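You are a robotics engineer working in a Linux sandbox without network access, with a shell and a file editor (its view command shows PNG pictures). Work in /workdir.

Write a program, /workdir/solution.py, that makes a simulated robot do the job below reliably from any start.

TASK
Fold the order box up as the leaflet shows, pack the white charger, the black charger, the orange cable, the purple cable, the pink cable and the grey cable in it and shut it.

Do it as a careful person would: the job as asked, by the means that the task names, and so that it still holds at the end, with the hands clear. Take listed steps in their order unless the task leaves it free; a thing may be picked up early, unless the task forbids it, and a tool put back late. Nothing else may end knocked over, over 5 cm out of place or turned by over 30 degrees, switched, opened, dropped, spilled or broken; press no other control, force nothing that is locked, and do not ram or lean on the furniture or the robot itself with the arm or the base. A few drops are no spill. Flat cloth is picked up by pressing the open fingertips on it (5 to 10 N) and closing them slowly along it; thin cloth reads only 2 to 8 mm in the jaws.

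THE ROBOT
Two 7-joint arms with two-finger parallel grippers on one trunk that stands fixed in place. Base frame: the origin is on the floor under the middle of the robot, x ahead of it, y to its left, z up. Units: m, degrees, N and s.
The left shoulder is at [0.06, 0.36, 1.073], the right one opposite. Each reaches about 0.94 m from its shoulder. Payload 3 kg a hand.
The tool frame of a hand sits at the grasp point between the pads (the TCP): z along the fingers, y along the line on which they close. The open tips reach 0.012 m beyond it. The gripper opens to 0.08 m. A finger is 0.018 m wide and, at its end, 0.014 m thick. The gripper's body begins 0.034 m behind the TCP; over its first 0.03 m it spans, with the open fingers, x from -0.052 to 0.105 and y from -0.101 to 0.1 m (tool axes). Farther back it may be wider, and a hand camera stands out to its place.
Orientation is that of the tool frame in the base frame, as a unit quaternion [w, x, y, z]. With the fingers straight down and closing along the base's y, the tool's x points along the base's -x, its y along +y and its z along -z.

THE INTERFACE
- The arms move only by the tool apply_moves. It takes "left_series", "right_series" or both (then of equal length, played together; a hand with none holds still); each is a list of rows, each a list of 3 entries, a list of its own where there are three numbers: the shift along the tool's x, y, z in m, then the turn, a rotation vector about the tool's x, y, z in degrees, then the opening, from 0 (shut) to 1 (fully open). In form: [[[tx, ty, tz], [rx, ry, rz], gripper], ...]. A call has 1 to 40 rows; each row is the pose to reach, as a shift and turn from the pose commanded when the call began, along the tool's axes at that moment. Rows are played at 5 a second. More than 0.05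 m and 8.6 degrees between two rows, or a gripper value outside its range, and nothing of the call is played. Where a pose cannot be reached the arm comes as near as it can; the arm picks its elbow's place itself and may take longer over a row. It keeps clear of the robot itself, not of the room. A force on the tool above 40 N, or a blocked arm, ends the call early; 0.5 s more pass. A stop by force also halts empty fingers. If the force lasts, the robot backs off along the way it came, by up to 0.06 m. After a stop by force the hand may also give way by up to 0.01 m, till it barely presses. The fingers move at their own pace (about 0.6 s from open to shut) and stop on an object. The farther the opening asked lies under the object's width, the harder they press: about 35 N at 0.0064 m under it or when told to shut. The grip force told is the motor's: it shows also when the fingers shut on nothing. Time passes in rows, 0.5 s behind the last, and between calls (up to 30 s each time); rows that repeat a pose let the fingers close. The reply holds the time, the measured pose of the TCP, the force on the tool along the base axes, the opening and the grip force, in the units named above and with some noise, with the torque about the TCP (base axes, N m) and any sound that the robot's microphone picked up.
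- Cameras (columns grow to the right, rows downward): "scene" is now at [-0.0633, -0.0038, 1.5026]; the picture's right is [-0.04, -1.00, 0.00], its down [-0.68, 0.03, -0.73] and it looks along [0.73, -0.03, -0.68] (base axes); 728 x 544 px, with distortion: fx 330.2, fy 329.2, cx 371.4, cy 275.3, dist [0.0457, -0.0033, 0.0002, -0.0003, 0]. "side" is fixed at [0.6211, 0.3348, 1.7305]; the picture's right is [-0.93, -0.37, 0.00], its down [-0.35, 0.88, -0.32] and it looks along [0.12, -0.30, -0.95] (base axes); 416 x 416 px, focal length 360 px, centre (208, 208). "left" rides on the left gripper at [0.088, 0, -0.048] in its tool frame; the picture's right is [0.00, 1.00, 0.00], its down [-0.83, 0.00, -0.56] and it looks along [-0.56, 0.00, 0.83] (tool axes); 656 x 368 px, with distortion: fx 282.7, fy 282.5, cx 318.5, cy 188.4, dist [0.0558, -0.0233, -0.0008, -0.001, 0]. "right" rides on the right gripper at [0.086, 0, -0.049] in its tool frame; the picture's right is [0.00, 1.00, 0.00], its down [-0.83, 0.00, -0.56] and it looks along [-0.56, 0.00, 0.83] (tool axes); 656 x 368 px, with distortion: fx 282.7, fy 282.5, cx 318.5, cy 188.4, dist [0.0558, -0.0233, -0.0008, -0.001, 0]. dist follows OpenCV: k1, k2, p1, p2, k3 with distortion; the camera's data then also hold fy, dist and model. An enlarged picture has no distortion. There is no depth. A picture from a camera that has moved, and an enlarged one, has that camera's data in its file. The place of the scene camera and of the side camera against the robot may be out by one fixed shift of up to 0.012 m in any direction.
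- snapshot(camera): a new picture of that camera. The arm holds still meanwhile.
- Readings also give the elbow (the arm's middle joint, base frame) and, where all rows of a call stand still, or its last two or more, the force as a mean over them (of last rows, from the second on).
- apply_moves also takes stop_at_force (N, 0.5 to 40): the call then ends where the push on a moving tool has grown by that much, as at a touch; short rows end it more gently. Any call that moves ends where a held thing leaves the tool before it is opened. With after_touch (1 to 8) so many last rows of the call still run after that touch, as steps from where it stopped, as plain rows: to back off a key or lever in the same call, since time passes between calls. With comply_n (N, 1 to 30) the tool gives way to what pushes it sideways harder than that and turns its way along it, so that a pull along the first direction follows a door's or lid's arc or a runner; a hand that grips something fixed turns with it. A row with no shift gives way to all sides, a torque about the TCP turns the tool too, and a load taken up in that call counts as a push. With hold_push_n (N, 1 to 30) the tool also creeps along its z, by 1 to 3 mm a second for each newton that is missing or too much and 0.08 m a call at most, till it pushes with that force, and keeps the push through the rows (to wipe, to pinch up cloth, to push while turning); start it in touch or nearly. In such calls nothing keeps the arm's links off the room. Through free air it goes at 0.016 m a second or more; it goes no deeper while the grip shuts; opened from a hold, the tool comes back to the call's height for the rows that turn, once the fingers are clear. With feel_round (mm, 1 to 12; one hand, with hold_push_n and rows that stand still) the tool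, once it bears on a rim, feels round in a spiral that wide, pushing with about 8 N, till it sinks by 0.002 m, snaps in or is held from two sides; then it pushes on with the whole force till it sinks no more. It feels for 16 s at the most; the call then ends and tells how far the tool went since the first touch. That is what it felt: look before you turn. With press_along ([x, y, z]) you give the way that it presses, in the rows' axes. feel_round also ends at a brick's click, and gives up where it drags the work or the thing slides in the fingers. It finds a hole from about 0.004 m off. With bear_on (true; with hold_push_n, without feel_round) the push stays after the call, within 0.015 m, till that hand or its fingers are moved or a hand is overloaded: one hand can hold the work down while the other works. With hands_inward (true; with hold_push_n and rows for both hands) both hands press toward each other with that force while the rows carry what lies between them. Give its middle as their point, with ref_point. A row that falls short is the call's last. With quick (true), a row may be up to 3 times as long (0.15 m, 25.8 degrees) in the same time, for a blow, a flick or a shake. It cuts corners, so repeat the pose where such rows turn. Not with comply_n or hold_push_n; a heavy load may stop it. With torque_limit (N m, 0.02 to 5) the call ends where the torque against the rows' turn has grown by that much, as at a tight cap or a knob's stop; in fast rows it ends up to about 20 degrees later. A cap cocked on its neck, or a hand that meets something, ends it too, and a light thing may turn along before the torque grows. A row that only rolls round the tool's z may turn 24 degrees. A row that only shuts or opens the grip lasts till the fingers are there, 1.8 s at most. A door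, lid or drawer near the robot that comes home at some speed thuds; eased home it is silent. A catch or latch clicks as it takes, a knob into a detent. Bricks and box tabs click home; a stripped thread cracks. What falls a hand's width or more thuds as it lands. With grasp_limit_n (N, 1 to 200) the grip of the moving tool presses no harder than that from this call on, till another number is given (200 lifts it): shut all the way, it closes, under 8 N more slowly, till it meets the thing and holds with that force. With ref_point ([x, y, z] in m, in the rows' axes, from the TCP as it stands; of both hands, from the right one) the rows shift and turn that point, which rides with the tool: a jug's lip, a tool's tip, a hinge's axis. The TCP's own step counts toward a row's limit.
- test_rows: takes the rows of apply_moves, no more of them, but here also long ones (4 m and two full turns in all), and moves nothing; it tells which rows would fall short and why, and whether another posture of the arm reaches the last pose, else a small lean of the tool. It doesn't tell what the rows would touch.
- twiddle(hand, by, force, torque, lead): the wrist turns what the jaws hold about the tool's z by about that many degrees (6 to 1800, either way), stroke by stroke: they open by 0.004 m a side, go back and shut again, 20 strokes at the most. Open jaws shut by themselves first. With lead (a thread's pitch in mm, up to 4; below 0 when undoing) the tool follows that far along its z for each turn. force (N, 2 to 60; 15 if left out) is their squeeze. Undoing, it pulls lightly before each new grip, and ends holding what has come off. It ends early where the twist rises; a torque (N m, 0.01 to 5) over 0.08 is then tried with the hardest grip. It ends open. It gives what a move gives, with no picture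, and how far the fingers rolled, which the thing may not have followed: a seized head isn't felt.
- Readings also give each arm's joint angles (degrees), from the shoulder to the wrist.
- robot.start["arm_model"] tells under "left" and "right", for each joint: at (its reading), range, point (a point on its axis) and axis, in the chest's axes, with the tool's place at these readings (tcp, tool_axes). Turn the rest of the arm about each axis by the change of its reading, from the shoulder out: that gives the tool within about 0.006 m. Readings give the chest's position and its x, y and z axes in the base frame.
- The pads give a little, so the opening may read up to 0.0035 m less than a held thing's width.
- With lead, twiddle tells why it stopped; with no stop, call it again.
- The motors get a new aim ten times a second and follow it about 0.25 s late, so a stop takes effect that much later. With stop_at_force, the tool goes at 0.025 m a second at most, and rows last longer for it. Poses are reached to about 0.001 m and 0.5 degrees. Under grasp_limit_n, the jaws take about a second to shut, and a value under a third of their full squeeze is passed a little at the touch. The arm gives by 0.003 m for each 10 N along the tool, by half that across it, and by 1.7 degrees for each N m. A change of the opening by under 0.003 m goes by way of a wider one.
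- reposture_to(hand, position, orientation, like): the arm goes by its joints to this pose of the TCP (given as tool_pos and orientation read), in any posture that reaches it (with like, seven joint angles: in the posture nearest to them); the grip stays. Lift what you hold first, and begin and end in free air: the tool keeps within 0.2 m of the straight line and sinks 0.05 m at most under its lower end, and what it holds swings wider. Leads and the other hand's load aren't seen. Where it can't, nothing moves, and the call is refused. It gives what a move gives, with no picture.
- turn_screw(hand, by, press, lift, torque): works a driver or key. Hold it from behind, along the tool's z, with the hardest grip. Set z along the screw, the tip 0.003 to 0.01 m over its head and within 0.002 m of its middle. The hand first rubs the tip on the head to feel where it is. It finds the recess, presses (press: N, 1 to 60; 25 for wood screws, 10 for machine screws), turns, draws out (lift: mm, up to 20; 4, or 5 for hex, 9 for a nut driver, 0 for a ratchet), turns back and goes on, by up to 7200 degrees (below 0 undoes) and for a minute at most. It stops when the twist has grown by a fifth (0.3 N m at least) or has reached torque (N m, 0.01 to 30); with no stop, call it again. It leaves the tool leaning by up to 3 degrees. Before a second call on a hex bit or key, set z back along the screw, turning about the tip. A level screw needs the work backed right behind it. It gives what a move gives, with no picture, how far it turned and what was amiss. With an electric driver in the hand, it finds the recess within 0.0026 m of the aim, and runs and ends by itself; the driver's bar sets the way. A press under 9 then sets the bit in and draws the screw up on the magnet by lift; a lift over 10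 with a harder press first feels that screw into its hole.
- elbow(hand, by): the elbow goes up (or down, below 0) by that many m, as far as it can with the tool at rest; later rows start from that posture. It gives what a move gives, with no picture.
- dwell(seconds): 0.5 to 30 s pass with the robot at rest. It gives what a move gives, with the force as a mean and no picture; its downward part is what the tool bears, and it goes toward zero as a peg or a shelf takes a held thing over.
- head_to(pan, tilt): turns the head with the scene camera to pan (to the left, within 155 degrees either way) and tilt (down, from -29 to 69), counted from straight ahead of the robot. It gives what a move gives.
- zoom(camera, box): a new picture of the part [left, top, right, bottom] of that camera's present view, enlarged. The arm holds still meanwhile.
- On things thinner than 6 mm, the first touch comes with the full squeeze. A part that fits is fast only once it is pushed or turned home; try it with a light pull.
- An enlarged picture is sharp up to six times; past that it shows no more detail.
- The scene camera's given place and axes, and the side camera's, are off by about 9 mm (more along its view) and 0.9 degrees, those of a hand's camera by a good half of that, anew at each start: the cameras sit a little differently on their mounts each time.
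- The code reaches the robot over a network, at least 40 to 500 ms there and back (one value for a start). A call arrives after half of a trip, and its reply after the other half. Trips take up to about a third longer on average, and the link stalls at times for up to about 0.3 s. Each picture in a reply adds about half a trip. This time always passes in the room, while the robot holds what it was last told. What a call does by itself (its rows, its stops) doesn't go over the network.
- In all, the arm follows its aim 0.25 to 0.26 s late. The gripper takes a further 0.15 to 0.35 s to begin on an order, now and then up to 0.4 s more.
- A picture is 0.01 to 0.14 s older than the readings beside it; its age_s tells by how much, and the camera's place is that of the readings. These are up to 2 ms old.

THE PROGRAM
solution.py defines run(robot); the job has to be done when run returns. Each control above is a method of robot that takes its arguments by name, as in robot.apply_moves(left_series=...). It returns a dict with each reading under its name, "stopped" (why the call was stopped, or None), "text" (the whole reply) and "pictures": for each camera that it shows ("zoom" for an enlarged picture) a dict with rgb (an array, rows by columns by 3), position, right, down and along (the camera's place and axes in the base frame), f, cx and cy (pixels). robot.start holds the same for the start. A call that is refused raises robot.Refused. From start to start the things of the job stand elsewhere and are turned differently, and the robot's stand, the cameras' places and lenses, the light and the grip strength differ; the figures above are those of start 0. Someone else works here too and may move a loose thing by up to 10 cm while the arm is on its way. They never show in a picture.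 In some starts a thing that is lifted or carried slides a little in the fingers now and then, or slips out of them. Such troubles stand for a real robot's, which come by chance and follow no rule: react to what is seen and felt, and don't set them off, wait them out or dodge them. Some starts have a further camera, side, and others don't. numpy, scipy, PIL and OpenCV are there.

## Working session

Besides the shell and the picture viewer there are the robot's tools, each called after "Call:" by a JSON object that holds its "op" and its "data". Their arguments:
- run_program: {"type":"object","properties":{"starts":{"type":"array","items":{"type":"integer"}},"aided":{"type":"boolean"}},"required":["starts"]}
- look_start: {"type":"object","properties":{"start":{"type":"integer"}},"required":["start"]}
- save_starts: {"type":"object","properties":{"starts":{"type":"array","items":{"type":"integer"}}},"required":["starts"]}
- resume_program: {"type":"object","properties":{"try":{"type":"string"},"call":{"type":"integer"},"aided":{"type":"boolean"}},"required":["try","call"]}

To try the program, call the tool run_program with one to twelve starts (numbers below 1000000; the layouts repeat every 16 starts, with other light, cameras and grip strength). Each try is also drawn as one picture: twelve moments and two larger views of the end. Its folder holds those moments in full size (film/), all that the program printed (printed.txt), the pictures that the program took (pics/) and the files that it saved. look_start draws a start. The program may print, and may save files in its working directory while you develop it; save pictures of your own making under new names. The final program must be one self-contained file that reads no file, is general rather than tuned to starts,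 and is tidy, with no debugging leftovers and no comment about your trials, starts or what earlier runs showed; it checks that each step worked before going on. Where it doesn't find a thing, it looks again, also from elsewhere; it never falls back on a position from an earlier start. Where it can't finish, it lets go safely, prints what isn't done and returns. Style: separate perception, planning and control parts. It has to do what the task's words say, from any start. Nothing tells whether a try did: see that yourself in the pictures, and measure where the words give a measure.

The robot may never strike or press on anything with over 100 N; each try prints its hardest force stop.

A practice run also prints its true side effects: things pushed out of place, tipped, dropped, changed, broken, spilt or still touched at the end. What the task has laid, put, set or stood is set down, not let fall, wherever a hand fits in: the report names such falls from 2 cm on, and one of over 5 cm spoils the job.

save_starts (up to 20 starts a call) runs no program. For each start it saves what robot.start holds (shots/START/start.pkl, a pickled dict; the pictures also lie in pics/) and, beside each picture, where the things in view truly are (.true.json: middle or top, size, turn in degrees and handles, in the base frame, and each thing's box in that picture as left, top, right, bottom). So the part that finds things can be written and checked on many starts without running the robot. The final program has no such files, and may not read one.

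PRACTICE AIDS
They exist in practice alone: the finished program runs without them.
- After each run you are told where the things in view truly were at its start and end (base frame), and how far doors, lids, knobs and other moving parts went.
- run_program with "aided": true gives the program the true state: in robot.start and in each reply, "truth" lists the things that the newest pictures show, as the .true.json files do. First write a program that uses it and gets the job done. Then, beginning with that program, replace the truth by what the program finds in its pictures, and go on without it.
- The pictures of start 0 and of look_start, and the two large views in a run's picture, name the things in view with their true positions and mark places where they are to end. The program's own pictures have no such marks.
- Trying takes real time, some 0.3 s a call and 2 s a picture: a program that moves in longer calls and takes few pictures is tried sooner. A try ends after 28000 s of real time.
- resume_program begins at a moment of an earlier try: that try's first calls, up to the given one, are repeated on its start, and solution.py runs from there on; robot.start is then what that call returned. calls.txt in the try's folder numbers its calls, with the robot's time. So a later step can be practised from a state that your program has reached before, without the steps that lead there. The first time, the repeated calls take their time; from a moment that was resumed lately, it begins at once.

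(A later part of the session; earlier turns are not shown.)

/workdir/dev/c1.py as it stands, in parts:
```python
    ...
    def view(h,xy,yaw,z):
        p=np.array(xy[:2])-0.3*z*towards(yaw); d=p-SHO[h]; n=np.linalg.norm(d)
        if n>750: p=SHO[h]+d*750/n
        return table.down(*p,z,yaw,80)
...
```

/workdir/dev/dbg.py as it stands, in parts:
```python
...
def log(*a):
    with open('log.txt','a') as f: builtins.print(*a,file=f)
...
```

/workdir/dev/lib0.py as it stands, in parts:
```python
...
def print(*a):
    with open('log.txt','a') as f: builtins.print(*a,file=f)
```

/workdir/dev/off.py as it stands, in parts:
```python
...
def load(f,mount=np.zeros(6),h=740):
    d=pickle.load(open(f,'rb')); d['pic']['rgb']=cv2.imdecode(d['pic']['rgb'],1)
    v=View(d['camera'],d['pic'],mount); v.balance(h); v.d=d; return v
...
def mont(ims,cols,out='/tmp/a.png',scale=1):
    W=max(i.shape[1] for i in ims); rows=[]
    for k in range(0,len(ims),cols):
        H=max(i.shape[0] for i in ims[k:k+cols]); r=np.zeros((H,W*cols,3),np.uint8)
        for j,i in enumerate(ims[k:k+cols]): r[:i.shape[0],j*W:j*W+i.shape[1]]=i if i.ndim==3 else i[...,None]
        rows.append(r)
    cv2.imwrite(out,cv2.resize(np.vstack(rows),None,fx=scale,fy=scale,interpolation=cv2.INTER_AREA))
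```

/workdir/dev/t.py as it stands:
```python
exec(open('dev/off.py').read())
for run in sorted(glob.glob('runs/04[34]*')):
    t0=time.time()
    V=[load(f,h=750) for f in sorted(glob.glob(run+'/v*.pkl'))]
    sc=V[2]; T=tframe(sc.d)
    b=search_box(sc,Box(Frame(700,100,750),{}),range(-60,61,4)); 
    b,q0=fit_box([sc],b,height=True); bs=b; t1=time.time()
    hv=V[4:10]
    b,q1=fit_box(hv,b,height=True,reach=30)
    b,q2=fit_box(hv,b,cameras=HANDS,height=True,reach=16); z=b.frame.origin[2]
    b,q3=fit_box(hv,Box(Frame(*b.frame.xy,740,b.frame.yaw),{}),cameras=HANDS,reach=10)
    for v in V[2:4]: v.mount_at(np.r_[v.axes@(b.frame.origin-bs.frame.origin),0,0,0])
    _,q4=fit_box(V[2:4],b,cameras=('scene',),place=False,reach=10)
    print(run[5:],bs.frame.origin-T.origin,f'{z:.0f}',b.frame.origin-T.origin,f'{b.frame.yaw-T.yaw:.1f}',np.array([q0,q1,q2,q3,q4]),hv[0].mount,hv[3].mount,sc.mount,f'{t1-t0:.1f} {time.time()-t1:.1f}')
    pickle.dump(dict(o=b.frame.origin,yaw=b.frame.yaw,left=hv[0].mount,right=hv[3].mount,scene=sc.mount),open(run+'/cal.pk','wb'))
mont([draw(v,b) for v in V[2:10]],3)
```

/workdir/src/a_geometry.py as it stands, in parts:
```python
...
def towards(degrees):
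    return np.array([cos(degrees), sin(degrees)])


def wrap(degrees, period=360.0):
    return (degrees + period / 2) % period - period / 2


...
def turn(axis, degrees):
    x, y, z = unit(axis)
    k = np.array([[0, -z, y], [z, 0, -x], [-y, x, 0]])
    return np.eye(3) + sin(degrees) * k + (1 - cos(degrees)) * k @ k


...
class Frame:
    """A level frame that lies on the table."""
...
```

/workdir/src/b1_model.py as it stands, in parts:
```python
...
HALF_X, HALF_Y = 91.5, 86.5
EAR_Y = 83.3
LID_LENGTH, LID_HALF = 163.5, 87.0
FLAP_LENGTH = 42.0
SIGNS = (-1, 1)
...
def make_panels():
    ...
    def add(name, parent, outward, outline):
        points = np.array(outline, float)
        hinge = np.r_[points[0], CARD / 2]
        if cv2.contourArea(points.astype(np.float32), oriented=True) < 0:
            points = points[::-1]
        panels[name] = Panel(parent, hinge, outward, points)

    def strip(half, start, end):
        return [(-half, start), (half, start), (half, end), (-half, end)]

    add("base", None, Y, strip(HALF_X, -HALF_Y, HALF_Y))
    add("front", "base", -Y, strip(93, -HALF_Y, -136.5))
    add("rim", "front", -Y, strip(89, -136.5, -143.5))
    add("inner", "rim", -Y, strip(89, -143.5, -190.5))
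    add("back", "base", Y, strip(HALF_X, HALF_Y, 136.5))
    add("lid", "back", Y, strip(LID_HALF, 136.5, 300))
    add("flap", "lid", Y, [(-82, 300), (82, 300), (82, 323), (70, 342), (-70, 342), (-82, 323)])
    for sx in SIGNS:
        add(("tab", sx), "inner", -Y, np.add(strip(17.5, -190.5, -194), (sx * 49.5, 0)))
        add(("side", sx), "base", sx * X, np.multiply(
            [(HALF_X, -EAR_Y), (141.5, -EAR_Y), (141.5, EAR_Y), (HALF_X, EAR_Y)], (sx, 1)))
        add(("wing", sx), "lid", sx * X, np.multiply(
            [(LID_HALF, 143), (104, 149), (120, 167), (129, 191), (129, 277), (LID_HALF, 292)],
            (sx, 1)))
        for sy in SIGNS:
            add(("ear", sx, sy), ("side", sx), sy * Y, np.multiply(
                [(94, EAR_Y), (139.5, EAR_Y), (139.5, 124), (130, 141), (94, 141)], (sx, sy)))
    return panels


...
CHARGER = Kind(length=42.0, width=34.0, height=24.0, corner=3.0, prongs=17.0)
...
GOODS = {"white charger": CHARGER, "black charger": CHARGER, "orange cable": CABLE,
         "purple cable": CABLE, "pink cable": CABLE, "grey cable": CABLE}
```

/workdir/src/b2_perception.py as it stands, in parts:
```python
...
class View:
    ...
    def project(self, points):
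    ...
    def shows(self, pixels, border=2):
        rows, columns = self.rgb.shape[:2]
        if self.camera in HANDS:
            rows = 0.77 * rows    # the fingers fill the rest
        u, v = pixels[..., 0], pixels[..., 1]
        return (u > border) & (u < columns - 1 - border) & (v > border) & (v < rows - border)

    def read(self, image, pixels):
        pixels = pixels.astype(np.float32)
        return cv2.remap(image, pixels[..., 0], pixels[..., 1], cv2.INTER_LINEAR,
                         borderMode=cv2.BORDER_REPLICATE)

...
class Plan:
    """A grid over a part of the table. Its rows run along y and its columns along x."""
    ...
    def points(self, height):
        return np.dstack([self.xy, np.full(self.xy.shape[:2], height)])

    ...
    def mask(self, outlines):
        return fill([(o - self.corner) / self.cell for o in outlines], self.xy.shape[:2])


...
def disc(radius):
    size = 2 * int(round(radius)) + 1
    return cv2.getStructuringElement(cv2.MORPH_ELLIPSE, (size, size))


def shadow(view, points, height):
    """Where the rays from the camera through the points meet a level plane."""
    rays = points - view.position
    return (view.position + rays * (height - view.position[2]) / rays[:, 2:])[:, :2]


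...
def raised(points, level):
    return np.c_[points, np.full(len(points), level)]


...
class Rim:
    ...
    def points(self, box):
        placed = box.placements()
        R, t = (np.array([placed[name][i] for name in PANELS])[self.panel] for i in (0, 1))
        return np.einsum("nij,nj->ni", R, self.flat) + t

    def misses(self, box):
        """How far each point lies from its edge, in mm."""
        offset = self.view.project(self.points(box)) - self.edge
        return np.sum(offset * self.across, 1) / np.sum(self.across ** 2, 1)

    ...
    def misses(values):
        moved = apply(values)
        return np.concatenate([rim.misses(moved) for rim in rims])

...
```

View /tmp/a.png

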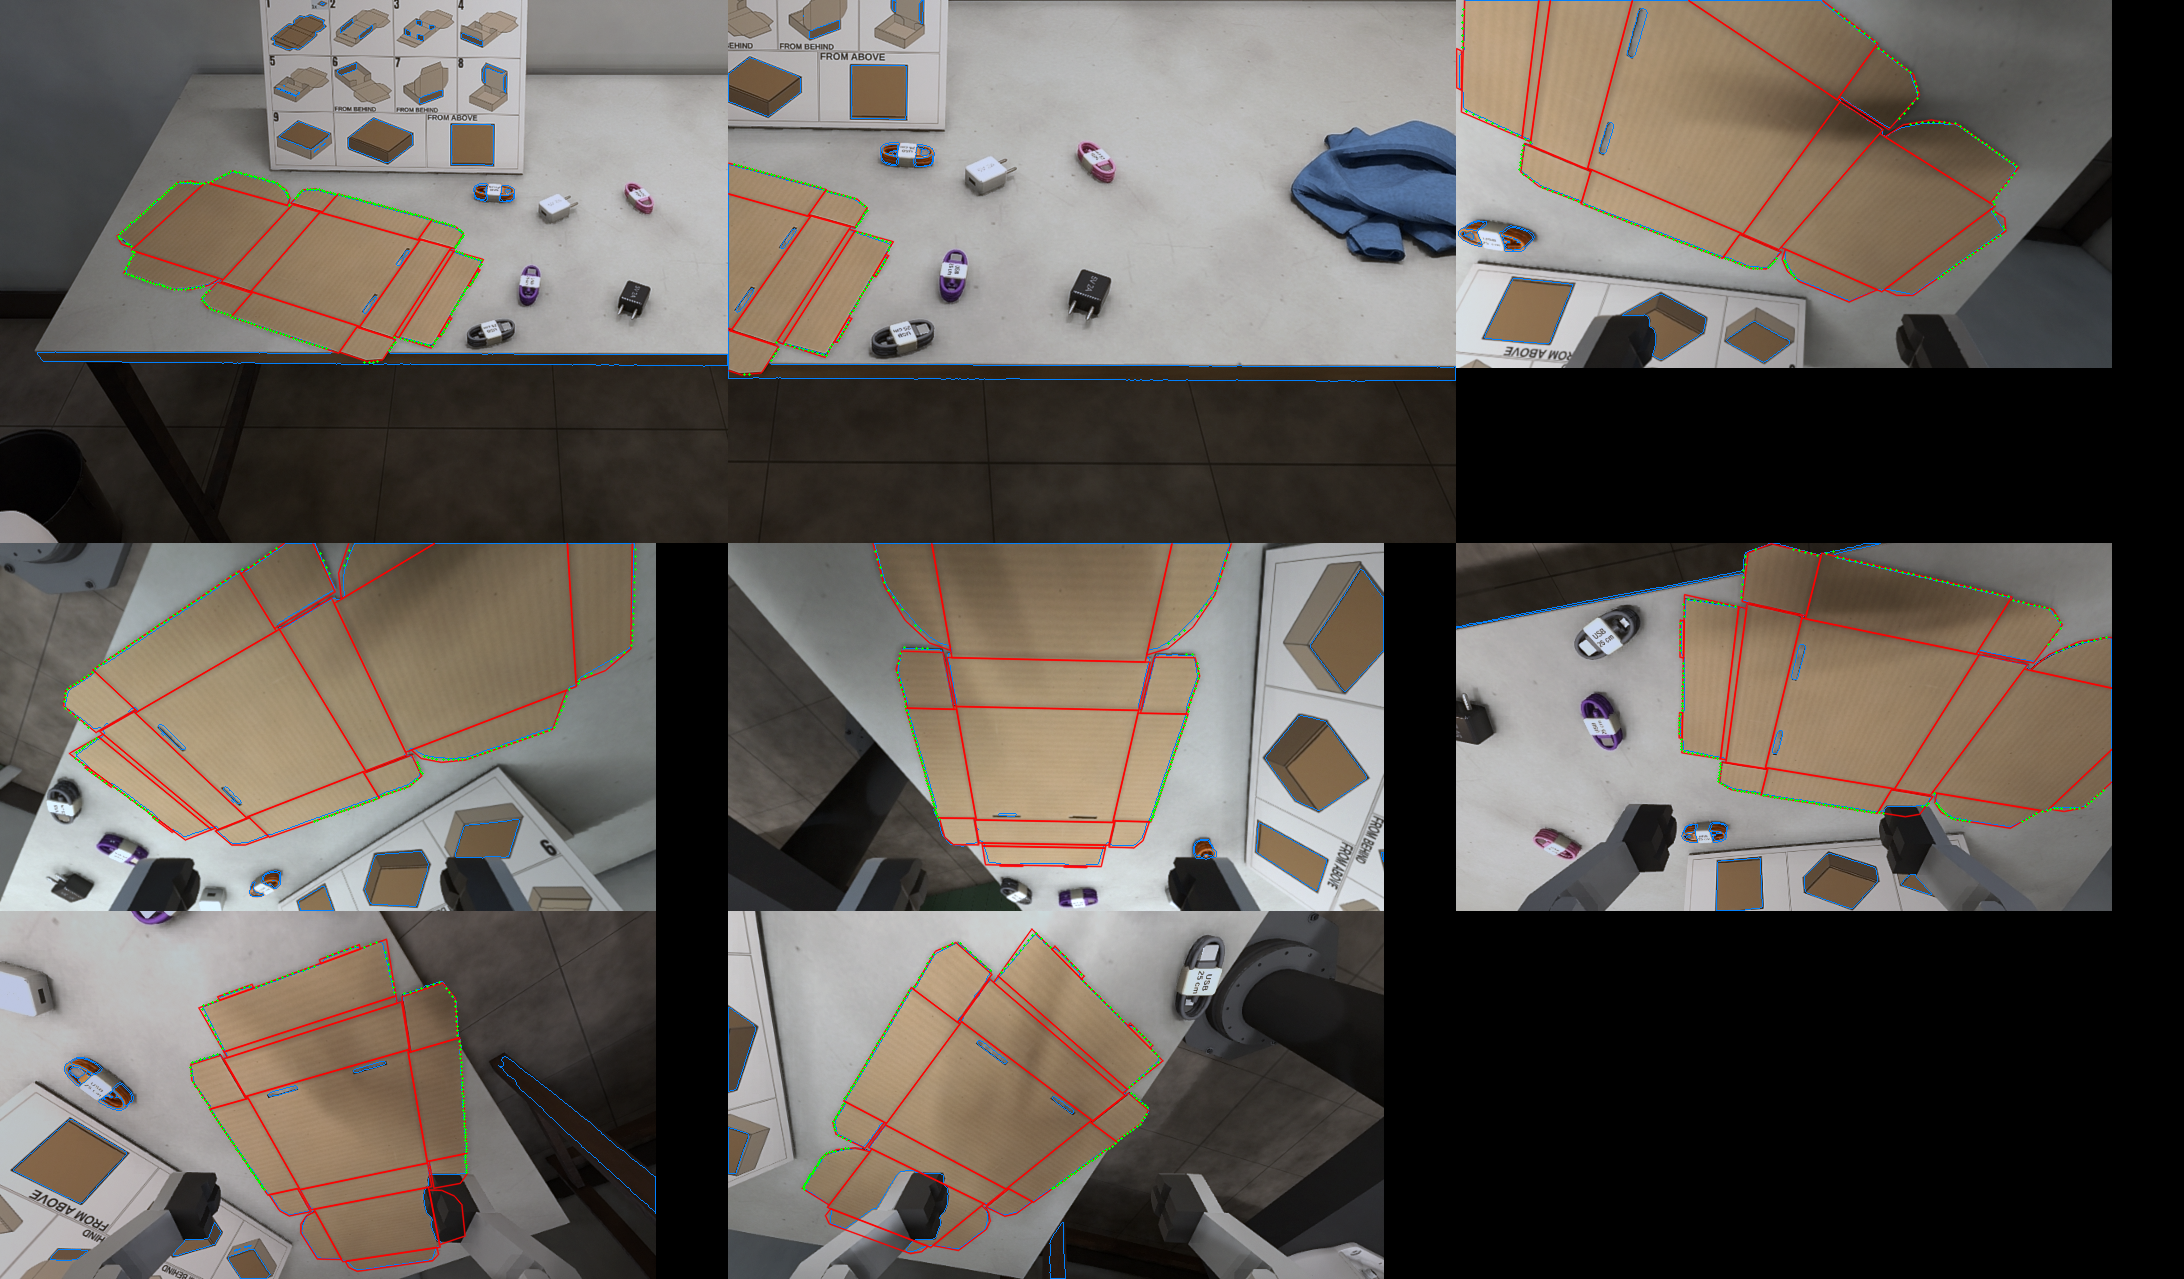

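```bash
cd /workdir; python - <<'E'
s=open('src/b1_model.py').read()
s=s.replace('strip(93, -HALF_Y, -136.5)','strip(93, -HALF_Y, -137)').replace('strip(89, -136.5, -143.5)','strip(89, -137, -144)')
s=s.replace('strip(89, -143.5, -190.5)','[(-89, -144), (89, -144), (86.6, FRONT_EDGE), (-86.6, FRONT_EDGE)]')
s=s.replace('[(-82, 300), (82, 300), (82, 323), (70, 342), (-70, 342), (-82, 323)]','[(-82, 300), (82, 300), (77.5, 323), (70, 341.2), (-70, 341.2),\n                           (-77.5, 323)]')
s=s.replace('strip(17.5, -190.5, -194)','strip(17.5, FRONT_EDGE, -194.5)')
s=s.replace('''[(LID_HALF, 143), (104, 149), (120, 167), (129, 191), (129, 277), (LID_HALF, 292)],
            (sx, 1)))''','''[(LID_HALF, 142), (103, 149), (118.5, 167.7), (129, 190), (129, 276.2),
             (LID_HALF, 292.4)], (sx, 1)))''')
s=s.replace('''            add(("ear", sx, sy), ("side", sx), sy * Y, np.multiply(
                [(94, EAR_Y), (139.5, EAR_Y), (139.5, 124), (130, 141), (94, 141)], (sx, sy)))''','''            end = 141.8 - 1.3 * sy
            add(("ear", sx, sy), ("side", sx), sy * Y, np.multiply(
                [(94, EAR_Y), (139.6, EAR_Y), (139.6, end - 18.5), (129.5, end), (94, end)],
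                (sx, sy)))''')
s=s.replace('EAR_Y = 83.3\n','EAR_Y = 83.3\nFRONT_EDGE = -191.4\n')
open('src/b1_model.py','w').write(s)
s=open('src/b2_perception.py').read()
s=s.replace('0.77 * rows','0.72 * rows')
open('src/b2_perception.py','w').write(s)
E
cat >> src/b1_model.py <<'E'
def rounded(length, width, corner):
    angles = (np.arange(16) // 4 * 90 + np.arange(16) % 4 * 30).astype(float)
    middles = np.sign(towards(np.arange(16) // 4 * 90 + 45).T) * [length / 2 - corner,
                                                                 width / 2 - corner]
    return middles + corner * towards(angles).T


class Item(namedtuple("Item", "name xy yaw")):
    """A charger or a cable: the middle of its body, and where its prongs point."""

    @property
    def kind(self):
        return GOODS[self.name]

    def place(self, points):
        return self.xy + np.asarray(points) @ turn(Z, self.yaw)[:2, :2].T

    def body(self):
        return self.place(rounded(self.kind.length, self.kind.width, self.kind.corner))

    def outline(self):
        if not self.kind.prongs:
            return self.body()
        end = self.kind.length / 2 + self.kind.prongs
        return np.r_[self.place([(end, -12), (end, 12)]), self.body()[1:-1]]


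E
cat > src/b3_items.py <<'E'
# ======================================================================================
# Perception: the goods and the table
# ======================================================================================

def ramp(values, low, high):
    return np.clip((values - low) / (high - low), 0, 1).astype(np.float32)


def evidence_of(name, colour, cell):
    """For each cell of a plan view, how much it looks like a part of that item."""
    red, green, blue = cv2.split(cv2.GaussianBlur(colour, (0, 0), 0.9 / cell) + 0.03)
    if name == "white charger":
        level = np.log(green + blue)
        return np.tanh((level - cv2.GaussianBlur(level, (0, 0), 4.0 / cell)) / 0.025)
    if name == "orange cable":
        return ramp(red / blue, 2.3, 3.0) * ramp(red / green, 1.45, 1.7)
    if name == "pink cable":
        return (ramp(red / green, 1.25, 1.5) * ramp(blue / green, 1.02, 1.12)
                * ramp(red / blue, 1.0, 1.15))
    if name == "purple cable":
        return (ramp(blue / green, 1.35, 1.7) * ramp(red / green, 1.05, 1.25)
                * ramp(blue / red, 1.0, 1.15))
    most, least = np.maximum(red, blue), np.minimum(green, np.minimum(red, blue))
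    around = cv2.medianBlur(np.clip(most * 160, 40, 255).astype(np.uint8),
                            2 * int(45 / cell) + 1) / 160
    return ramp(most / around, 0.62, 0.45) * ramp(most / least, 1.65, 1.4)


def pattern_of(item, slant, cell):
    """What the item's evidence should look like; `slant` is its shift for each mm of height."""
    patch = Plan(*[(-cell * (60 // cell), cell * (60 // cell + 0.5))] * 2, cell)
    item = item._replace(xy=np.zeros(2))
    lift = slant * item.kind.height / 2
    if item.name == "white charger":
        shape = patch.mask([item.body()])
        inside = shape - cv2.erode(shape, disc(3 / cell))
        outside = cv2.dilate(shape, disc(3 / cell)) - shape
        return (inside / inside.sum() - outside / outside.sum()) * 0.62
    shape = patch.mask([np.r_[item.body() + lift, item.body() - lift]])
    outside = cv2.dilate(shape, disc(6 / cell)) - shape
    if item.kind is CHARGER:
        return shape / shape.sum() - outside / outside.sum()
    band = item.place(rounded(20, item.kind.width, 1))
    coil = shape * (1 - patch.mask([np.r_[band + lift, band - lift]]))
    coil = coil * (1 - 0.6 * cv2.erode(shape, disc(8 / cell)))
    label = patch.mask([item.place(rounded(15, 20, 1)) + lift])
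    return 1.2 * coil / coil.sum() - outside / outside.sum() - 0.6 * label / label.sum()


def match_item(view, name, height, plan, yaws, allowed=None):
    """The best place for the item in a part of the table, and how well it fits there."""
    level = height + GOODS[name].height * (1.0 if name == "white charger" else 0.5)
    pixels = view.project(plan.points(level))
    evidence = evidence_of(name, view.read(view.colour, pixels), plan.cell) * view.shows(pixels)
    slant = (plan.xy.mean((0, 1)) - view.position[:2]) / (view.position[2] - level)
    best, found = -np.inf, None
    for yaw in yaws:
        score = cv2.filter2D(evidence, -1, pattern_of(Item(name, None, yaw), slant, plan.cell))
        if allowed is not None:
            score[~allowed] = -1
        if score.max() > best:
            best = float(score.max())
            found = Item(name, plan.xy[np.unravel_index(score.argmax(), score.shape)], yaw)
    return found, best


def find_item(view, name, height, x_range, y_range, barred=()):
    """The item within those ranges and outside the barred outlines, or None."""
    plan = Plan(np.add(x_range, (-50, 50)), np.add(y_range, (-50, 50)), 2.0)
    allowed = np.zeros(plan.xy.shape[:2], bool)
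    allowed[25:-25, 25:-25] = True
    item, _ = match_item(view, name, height, plan, range(0, 180, 10),
                         allowed & (plan.mask(barred) == 0))
    plan = Plan(item.xy[0] + [-70, 70], item.xy[1] + [-70, 70], 1.0)
    item, score = match_item(view, name, height, plan, item.yaw + np.arange(-12, 13, 2.0),
                             np.linalg.norm(plan.xy - item.xy, axis=-1) < 10)
    find_item.score = score
    if score < 0.5:
        return None
    if item.kind.prongs:
        item = max((item, item._replace(yaw=item.yaw + 180)),
                   key=lambda option: prong_contrast(view, option, height))
    return item


def prong_contrast(view, item, height):
    along, across = np.meshgrid(np.arange(27.0, 40.0), np.arange(-14.0, 15.0))
    spots = item.place(np.stack([along, across], -1))
    spots = np.dstack([spots, np.full(along.shape, height + item.kind.height / 2)])
    green = view.read(cv2.GaussianBlur(view.colour[..., 1], (0, 0), 0.7), view.project(spots))
    lines = abs(2 * green[2:-2] - green[:-4] - green[4:]).mean(1)
    return min(lines[:7].mean(), lines[-7:].mean())


E
cat > dev/t2.py <<'E'
exec(open('dev/off.py').read())
res={}
for run in sorted(glob.glob('runs/04[34]*')):
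    c=pickle.load(open(run+'/cal.pk','rb'))
    fs=sorted(glob.glob(run+'/v*.pkl')); TR=pickle.load(open(fs[-1],'rb'))['truth']
    for k in (3,10,11,12):
        f=fs[k]; v=load(f,c[f.split('_')[-1][:-4]])
        for n in GOODS:
            t=TR[n]; xy=np.array(t['centre'][:2])*1000
            if not v.shows(v.project(np.r_[xy,750]),35): continue
            it=find_item(v,n,740,*(((540,950),(-500,150)) if k==3 else (xy[0]+[-110,110],xy[1]+[-110,110])))
            sc=find_item.score
            ring=xy+30*towards(np.arange(0,360,30)).T
            find_item(v,n,740,(540,950),(-500,150),[ring]); fal=find_item.score
            if it is None: print('miss',f,n,round(sc,2)); continue
            e=it.xy+8.5*towards(it.yaw)*(it.kind is CHARGER)-xy; ey=wrap(it.yaw-t['yaw'],360 if it.kind is CHARGER else 180)
            res.setdefault((min(k,11),n),[]).append((*e,ey,sc,fal))
            if np.linalg.norm(e)>5 or abs(ey)>7: print(f,n,e,ey,round(sc,2))
for k,v in sorted(res.items()):
    v=np.array(v); print(k,len(v),'med',np.median(v[:,:3],0),'mad',np.median(abs(v[:,:3]),0),'score',np.percentile(v[:,3],[0,50]),'false',np.percentile(v[:,4],[50,100]))
E
python dev/t.py | cut -c1-85; time python dev/t2.py
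```

```text
043_start0 [ 8.22 19.68  1.46] 746 [0.41 1.01 0.  ] 0.4 [0.9  0.37 0.98 0.98 0.93] [-
043_start1 [4.39 4.47 9.88] 748 [ 0.17 -0.56  0.  ] 0.8 [0.71 0.64 1.   1.   0.75] [-
043_start2 [-0.86  1.34  2.48] 740 [ 0.37 -1.    0.  ] 0.4 [1.   0.64 1.   1.   1.  ]
043_start3 [10.13 -5.93  7.62] 737 [ 0.46 -0.95  0.  ] -0.1 [0.72 0.68 0.97 0.97 0.91
043_start4 [-12.61  26.53 -13.37] 738 [-0.38  0.06  0.  ] -0.7 [0.92 0.42 0.86 0.86 1
043_start5 [-15.75 -21.98   1.19] 744 [-0.38 -0.26  0.  ] 0.3 [0.98 0.59 1.   1.   0.
043_start6 [ 18.64 -11.15  -4.5 ] 742 [-0.54  1.18  0.  ] -0.0 [0.96 0.74 1.   1.   0
043_start7 [ -3.01  -8.58 -17.69] 742 [0.21 0.55 0.  ] 0.3 [0.96 0.38 0.88 0.88 1.  ]
044_start10 [ -0.32 -10.67   2.58] 741 [ 0.06 -0.43  0.  ] 0.3 [0.99 0.66 1.   1.   1
044_start11 [ 7.38 -6.23  7.42] 741 [-0.14 -1.14  0.  ] 0.5 [0.97 0.51 0.99 0.99 0.98
044_start12 [-11.52  27.4   14.97] 738 [-0.66 -0.63  0.  ] -0.1 [0.96 0.4  1.   1.   
044_start13 [ -2.85 -25.61  37.04] 738 [-0.18 -0.44  0.  ] 0.1 [0.65 0.53 1.   1.   0
044_start14 [ 5.97 12.1  41.24] 737 [-0.31  0.83  0.  ] 0.2 [0.62 0.87 1.   1.   0.95
044_start15 [19.94 -0.49 25.41] 744 [-0.09  0.38  0.  ] 0.7 [0.66 0.37 1.   1.   0.83
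044_start8 [-12.61   3.85  19.2 ] 736 [-0.54  0.43  0.  ] 0.6 [1.   0.58 1.   1.   1.
044_start9 [ -3.29 -10.64  24.73] 738 [-0.57 -1.47  0.  ] 0.5 [0.93 0.29 0.69 0.69 0.
runs/043_start0/v006_scene.pkl orange cable [ 7. -1.] 12.0 0.56
runs/043_start0/v006_scene.pkl purple cable [7. 0.] -8.0 0.68
runs/043_start0/v006_scene.pkl pink cable [8. 2.] 11.0 0.63
runs/043_start0/v021_right.pkl purple cable [4. 0.] 8.0 0.64
miss runs/043_start0/v021_right.pkl grey cable 0.43
runs/043_start0/v023_right.pkl white charger [-0.75 11.06] 87.0 0.69
miss runs/043_start0/v023_right.pkl grey cable 0.18
runs/043_start0/v025_right.pkl black charger [ 3.83 -1.34] 8.0 0.77
runs/043_start1/v006_scene.pkl black charger [0.3  0.51] -11.0 0.78
miss runs/043_start1/v006_scene.pkl orange cable 0.46
runs/043_start1/v006_scene.pkl purple cable [6. 0.] 10.0 0.62
runs/043_start1/v006_scene.pkl pink cable [7. 0.] -6.0 0.71
runs/043_start1/v006_scene.pkl grey cable [5. 1.] -7.0 0.51
miss runs/043_start1/v021_right.pkl orange cable 0.46
runs/043_start2/v006_scene.pkl orange cable [ 9. -3.] 2.0 0.55
runs/043_start2/v006_scene.pkl purple cable [ 5. -1.] 13.0 0.63
runs/043_start2/v006_scene.pkl grey cable [ 5. -1.] -3.0 0.52
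miss runs/043_start2/v021_right.pkl black charger 0.32
runs/043_start2/v021_right.pkl orange cable [ 4. -8.] 6.0 0.54
runs/043_start2/v023_right.pkl pink cable [ 6. -3.] 0.0 0.74
runs/043_start2/v025_right.pkl orange cable [ 6. -2.] -10.0 0.62
miss runs/043_start2/v025_right.pkl grey cable 0.27
miss runs/043_start3/v006_scene.pkl orange cable 0.46
runs/043_start3/v006_scene.pkl purple cable [ 6. -1.] 7.0 0.58
runs/043_start3/v006_scene.pkl pink cable [5. 0.] -11.0 0.65
miss runs/043_start3/v021_right.pkl white charger 0.48
runs/043_start3/v023_right.pkl white charger [ 3.49 -8.3 ] -91.0 0.54
miss runs/043_start3/v025_right.pkl black charger 0.48
runs/043_start4/v006_scene.pkl white charger [250.7  189.49] -21.0 0.52
miss runs/043_start4/v006_scene.pkl orange cable 0.43
runs/043_start4/v006_scene.pkl purple cable [ 2. -1.] -8.0 0.64
miss runs/043_start4/v021_right.pkl black charger 0.32
miss runs/043_start4/v021_right.pkl orange cable 0.45
runs/043_start4/v021_right.pkl purple cable [4. 0.] -10.0 0.52
runs/043_start5/v006_scene.pkl white charger [101.52 171.59] 60.0 0.58
miss runs/043_start5/v006_scene.pkl orange cable 0.44
runs/043_start5/v006_scene.pkl purple cable [ 1. -1.] 8.0 0.63
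miss runs/043_start5/v021_right.pkl orange cable 0.42
miss runs/043_start5/v023_right.pkl white charger 0.48
runs/043_start6/v006_scene.pkl white charger [154.51 240.7 ] 106.0 0.6
runs/043_start6/v006_scene.pkl black charger [-11.25   3.36] 85.0 0.74
miss runs/043_start6/v006_scene.pkl orange cable 0.46
runs/043_start6/v006_scene.pkl purple cable [7. 0.] -8.0 0.63
runs/043_start6/v023_right.pkl white charger [ -0.75 -10.06] -90.0 0.74
runs/043_start7/v006_scene.pkl orange cable [6. 0.] -1.0 0.58
runs/043_start7/v006_scene.pkl purple cable [3. 0.] 9.0 0.64
runs/043_start7/v006_scene.pkl pink cable [4. 0.] -8.0 0.65
runs/043_start7/v006_scene.pkl grey cable [1. 2.] 8.0 0.65
miss runs/043_start7/v021_right.pkl black charger 0.34
miss runs/043_start7/v021_right.pkl orange cable 0.45
runs/043_start7/v023_right.pkl white charger [5.51 5.01] 93.0 0.51
miss runs/043_start7/v025_right.pkl grey cable 0.46
runs/044_start10/v006_scene.pkl white charger [248.52 240.59] 58.0 0.59
miss runs/044_start10/v006_scene.pkl orange cable 0.49
runs/044_start10/v006_scene.pkl pink cable [ 3. -1.] -8.0 0.67
miss runs/044_start10/v021_right.pkl orange cable 0.4
miss runs/044_start10/v021_right.pkl purple cable 0.49
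miss runs/044_start10/v023_right.pkl white charger 0.46
runs/044_start10/v025_right.pkl orange cable [3. 6.] 0.0 0.56
runs/044_start11/v006_scene.pkl purple cable [ 4. -1.] -9.0 0.65
runs/044_start11/v006_scene.pkl grey cable [ 4. -1.] 9.0 0.6
miss runs/044_start11/v021_right.pkl orange cable 0.41
miss runs/044_start11/v025_right.pkl white charger 0.47
runs/044_start12/v006_scene.pkl white charger [168.42 -63.18] -24.0 0.58
runs/044_start12/v006_scene.pkl black charger [-5.64  2.25] 2.0 0.84
runs/044_start12/v006_scene.pkl pink cable [ 1. -1.] -8.0 0.6
miss runs/044_start12/v021_right.pkl black charger 0.31
miss runs/044_start12/v021_right.pkl orange cable 0.45
miss runs/044_start12/v021_right.pkl grey cable 0.28
miss runs/044_start12/v023_right.pkl grey cable 0.45
miss runs/044_start13/v006_scene.pkl orange cable 0.49
miss runs/044_start13/v021_right.pkl orange cable 0.33
miss runs/044_start13/v021_right.pkl purple cable 0.42
miss runs/044_start13/v021_right.pkl grey cable 0.48
runs/044_start14/v006_scene.pkl orange cable [7. 1.] -10.0 0.51
runs/044_start14/v006_scene.pkl purple cable [6. 0.] 9.0 0.63
runs/044_start14/v006_scene.pkl grey cable [2. 1.] 8.0 0.64
miss runs/044_start14/v021_right.pkl black charger 0.47
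miss runs/044_start14/v021_right.pkl orange cable 0.42
runs/044_start14/v025_right.pkl orange cable [ 5. -1.] -6.0 0.53
runs/044_start15/v006_scene.pkl white charger [-80.41 170.48] -141.0 0.61
miss runs/044_start15/v006_scene.pkl orange cable 0.43
runs/044_start15/v006_scene.pkl purple cable [6. 0.] -4.0 0.68
runs/044_start15/v006_scene.pkl pink cable [7. 2.] -2.0 0.71
runs/044_start15/v006_scene.pkl grey cable [3. 2.] 10.0 0.65
miss runs/044_start15/v021_right.pkl orange cable 0.37
runs/044_start15/v021_right.pkl pink cable [5. 4.] -8.0 0.6
miss runs/044_start15/v023_right.pkl white charger 0.48
runs/044_start15/v023_right.pkl orange cable [ 5. -3.] 2.0 0.54
runs/044_start8/v006_scene.pkl black charger [ 0.99 -0.09] -8.0 0.84
miss runs/044_start8/v006_scene.pkl orange cable 0.41
runs/044_start8/v006_scene.pkl purple cable [ 6. -1.] 7.0 0.66
runs/044_start8/v006_scene.pkl grey cable [6. 0.] -1.0 0.59
miss runs/044_start8/v025_right.pkl grey cable 0.43
runs/044_start9/v006_scene.pkl white charger [ 98.5 192. ] -124.0 0.62
miss runs/044_start9/v006_scene.pkl orange cable 0.46
runs/044_start9/v006_scene.pkl pink cable [4. 0.] -11.0 0.53
miss runs/044_start9/v021_right.pkl black charger 0.49
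miss runs/044_start9/v021_right.pkl orange cable 0.44
miss runs/044_start9/v021_right.pkl pink cable 0.46
miss runs/044_start9/v023_right.pkl white charger 0.45
(3, 'black charger') 16 med [-0.54  0.69  0.  ] mad [1.24 1.25 5.5 ] score [0.74 0.82] false [0.51 0.59]
(3, 'grey cable') 16 med [2.5 0.5 4. ] mad [2.5 1.  6. ] score [0.51 0.64] false [0.38 0.45]
(3, 'orange cable') 6 med [ 6.5 -0.5 -2. ] mad [6.5 1.  5. ] score [0.51 0.57] false [0.37 0.38]
(3, 'pink cable') 16 med [ 4.   0.  -3.5] mad [4.  1.  6.5] score [0.53 0.65] false [0.36 0.5 ]
(3, 'purple cable') 16 med [ 4.5 -0.5  2.5] mad [4.5 1.  8. ] score [0.51 0.63] false [0.36 0.44]
(3, 'white charger') 16 med [-0.57  2.74  0.  ] mad [2.04 3.35 3.  ] score [0.52 0.69] false [0.58 0.68]
(10, 'black charger') 7 med [0.63 0.52 2.  ] mad [0.63 0.7  4.  ] score [0.68 0.76] false [0.47 0.5 ]
(10, 'grey cable') 9 med [1. 0. 1.] mad [1. 1. 4.] score [0.51 0.55] false [0.31 0.38]
(10, 'orange cable') 3 med [1. 4. 6.] mad [1. 4. 6.] score [0.51 0.54] false [0.3  0.31]
(10, 'pink cable') 11 med [3. 1. 0.] mad [3. 1. 2.] score [0.57 0.66] false [0.35 0.4 ]
(10, 'purple cable') 10 med [3. 0. 1.] mad [3.  0.5 2.5] score [0.51 0.58] false [0.29 0.41]
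(10, 'white charger') 12 med [-1.71 -0.67  0.  ] mad [1.71 1.03 1.  ] score [0.59 0.72] false [0.52 0.6 ]
(11, 'black charger') 9 med [ 1.63 -0.27  2.  ] mad [2.34 0.48 3.  ] score [0.74 0.83] false [0.38 0.58]
(11, 'grey cable') 11 med [ 2. -1.  0.] mad [2. 1. 4.] score [0.51 0.57] false [0.27 0.41]
(11, 'orange cable') 8 med [ 3.  -1.   0.5] mad [3. 2. 2.] score [0.53 0.57] false [0.27 0.34]
(11, 'pink cable') 5 med [2. 0. 0.] mad [2. 1. 2.] score [0.69 0.74] false [0.36 0.38]
(11, 'purple cable') 4 med [ 1.5 -1.5 -1. ] mad [1.5 1.5 3. ] score [0.63 0.69] false [0.33 0.44]
(11, 'white charger') 8 med [-0.75  0.51  0.5 ] mad [ 2.19  3.92 45.  ] score [0.51 0.63] false [0.4  0.53]
real	0m43.436s
user	0m43.346s
sys	0m0.216s
```

```bash
cd /workdir; cat > dev/t3.py <<'E'
exec(open('dev/off.py').read())
ims=[]
for s,k in ((0,3),(4,3),(14,3),(6,3),(0,10),(13,10),(12,10),(0,11),(6,11),(15,11)):
    run=glob.glob(f'runs/04[34]_start{s}')[0]
    c=pickle.load(open(run+'/cal.pk','rb'))
    fs=sorted(glob.glob(run+'/v*.pkl')); TR=pickle.load(open(fs[-1],'rb'))['truth']
    f=fs[k]; v=load(f,c[f.split('_')[-1][:-4]])
    for n in GOODS:
        t=TR[n]; xy=np.array(t['centre'][:2])*1000-8.5*towards(t['yaw'])*(GOODS[n] is CHARGER)
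        plan=Plan(xy[0]+[-50,50],xy[1]+[-50,50],0.75); lv=740+GOODS[n].height*(1 if n[0]=='w' else .5)
        col=plan.of(v,v.colour,lv); im=np.clip(col*190,0,255).astype(np.uint8)[:,:,::-1].copy()
        ev=evidence_of(n,col,plan.cell); ev=cv2.cvtColor(np.clip(ev*(127 if n[0]=='w' else 255)+(127 if n[0]=='w' else 0),0,255).astype(np.uint8),cv2.COLOR_GRAY2BGR)
        for z,cc in((740,(255,0,0)),(740+GOODS[n].height,(0,0,255))):
            o=shadow(v,raised(Item(n,xy,t['yaw']).body(),z),lv); cv2.polylines(ev,[np.round((o-plan.corner)/plan.cell*8).astype(np.int32)],True,cc,1,cv2.LINE_AA,3)
        ims+=[im,ev]
mont(ims,12)
for s in (4,7,9):
    run=glob.glob(f'runs/04[34]_start{s}')[0]; c=pickle.load(open(run+'/cal.pk','rb')); b=Box(Frame(*c['o'],c['yaw']),{})
    for f in sorted(glob.glob(run+'/v*.pkl'))[4:10]:
        v=load(f,c[f.split('_')[-1][:-4]]); r=Rim(v,b,3); m=r.misses(b); print(f[-22:],r.expected,len(m),np.percentile(abs(m),[50,90]),v.d['pic']['age_s'],v.rgb[0,0]/v.colour[0,0])
E
python dev/t3.py
```

```text
3_start4/v008_left.pkl 221 221 [0.18 0.49] 0.039 [168.2  164.82 161.12]
3_start4/v010_left.pkl 143 143 [0.14 0.47] 0.021 [156.37 154.02 150.85]Traceback (most recent call last):
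  File "/workdir/dev/t3.py", line 20, in <module>
    v=load(f,c[f.split('_')[-1][:-4]]); r=Rim(v,b,3); m=r.misses(b); print(f[-22:],r.expected,len(m),np.percentile(abs(m),[50,90]),v.d['pic']['age_s'],v.rgb[0,0]/v.colour[0,0])
                                                                                                     ~~~~~~~~~~~~~^^^^^^^^^^^^^^^^
    return _quantile_unchecked(
        a, q, axis, out, overwrite_input, method, keepdims, weights)
    return _ureduce(a,
                    func=_quantile_ureduce_func,
    ...<5 lines>...
                    overwrite_input=overwrite_input,
                    method=method)
    r = func(a, **kwargs)
    result = _quantile(arr,
                       quantiles=q,
    ...<2 lines>...
                       out=out,
                       weights=wgt)
    slices_having_nans = np.isnan(arr[-1, ...])
                                  ~~~^^^^^^^^^
IndexError: index -1 is out of bounds for axis 0 with size 0
```

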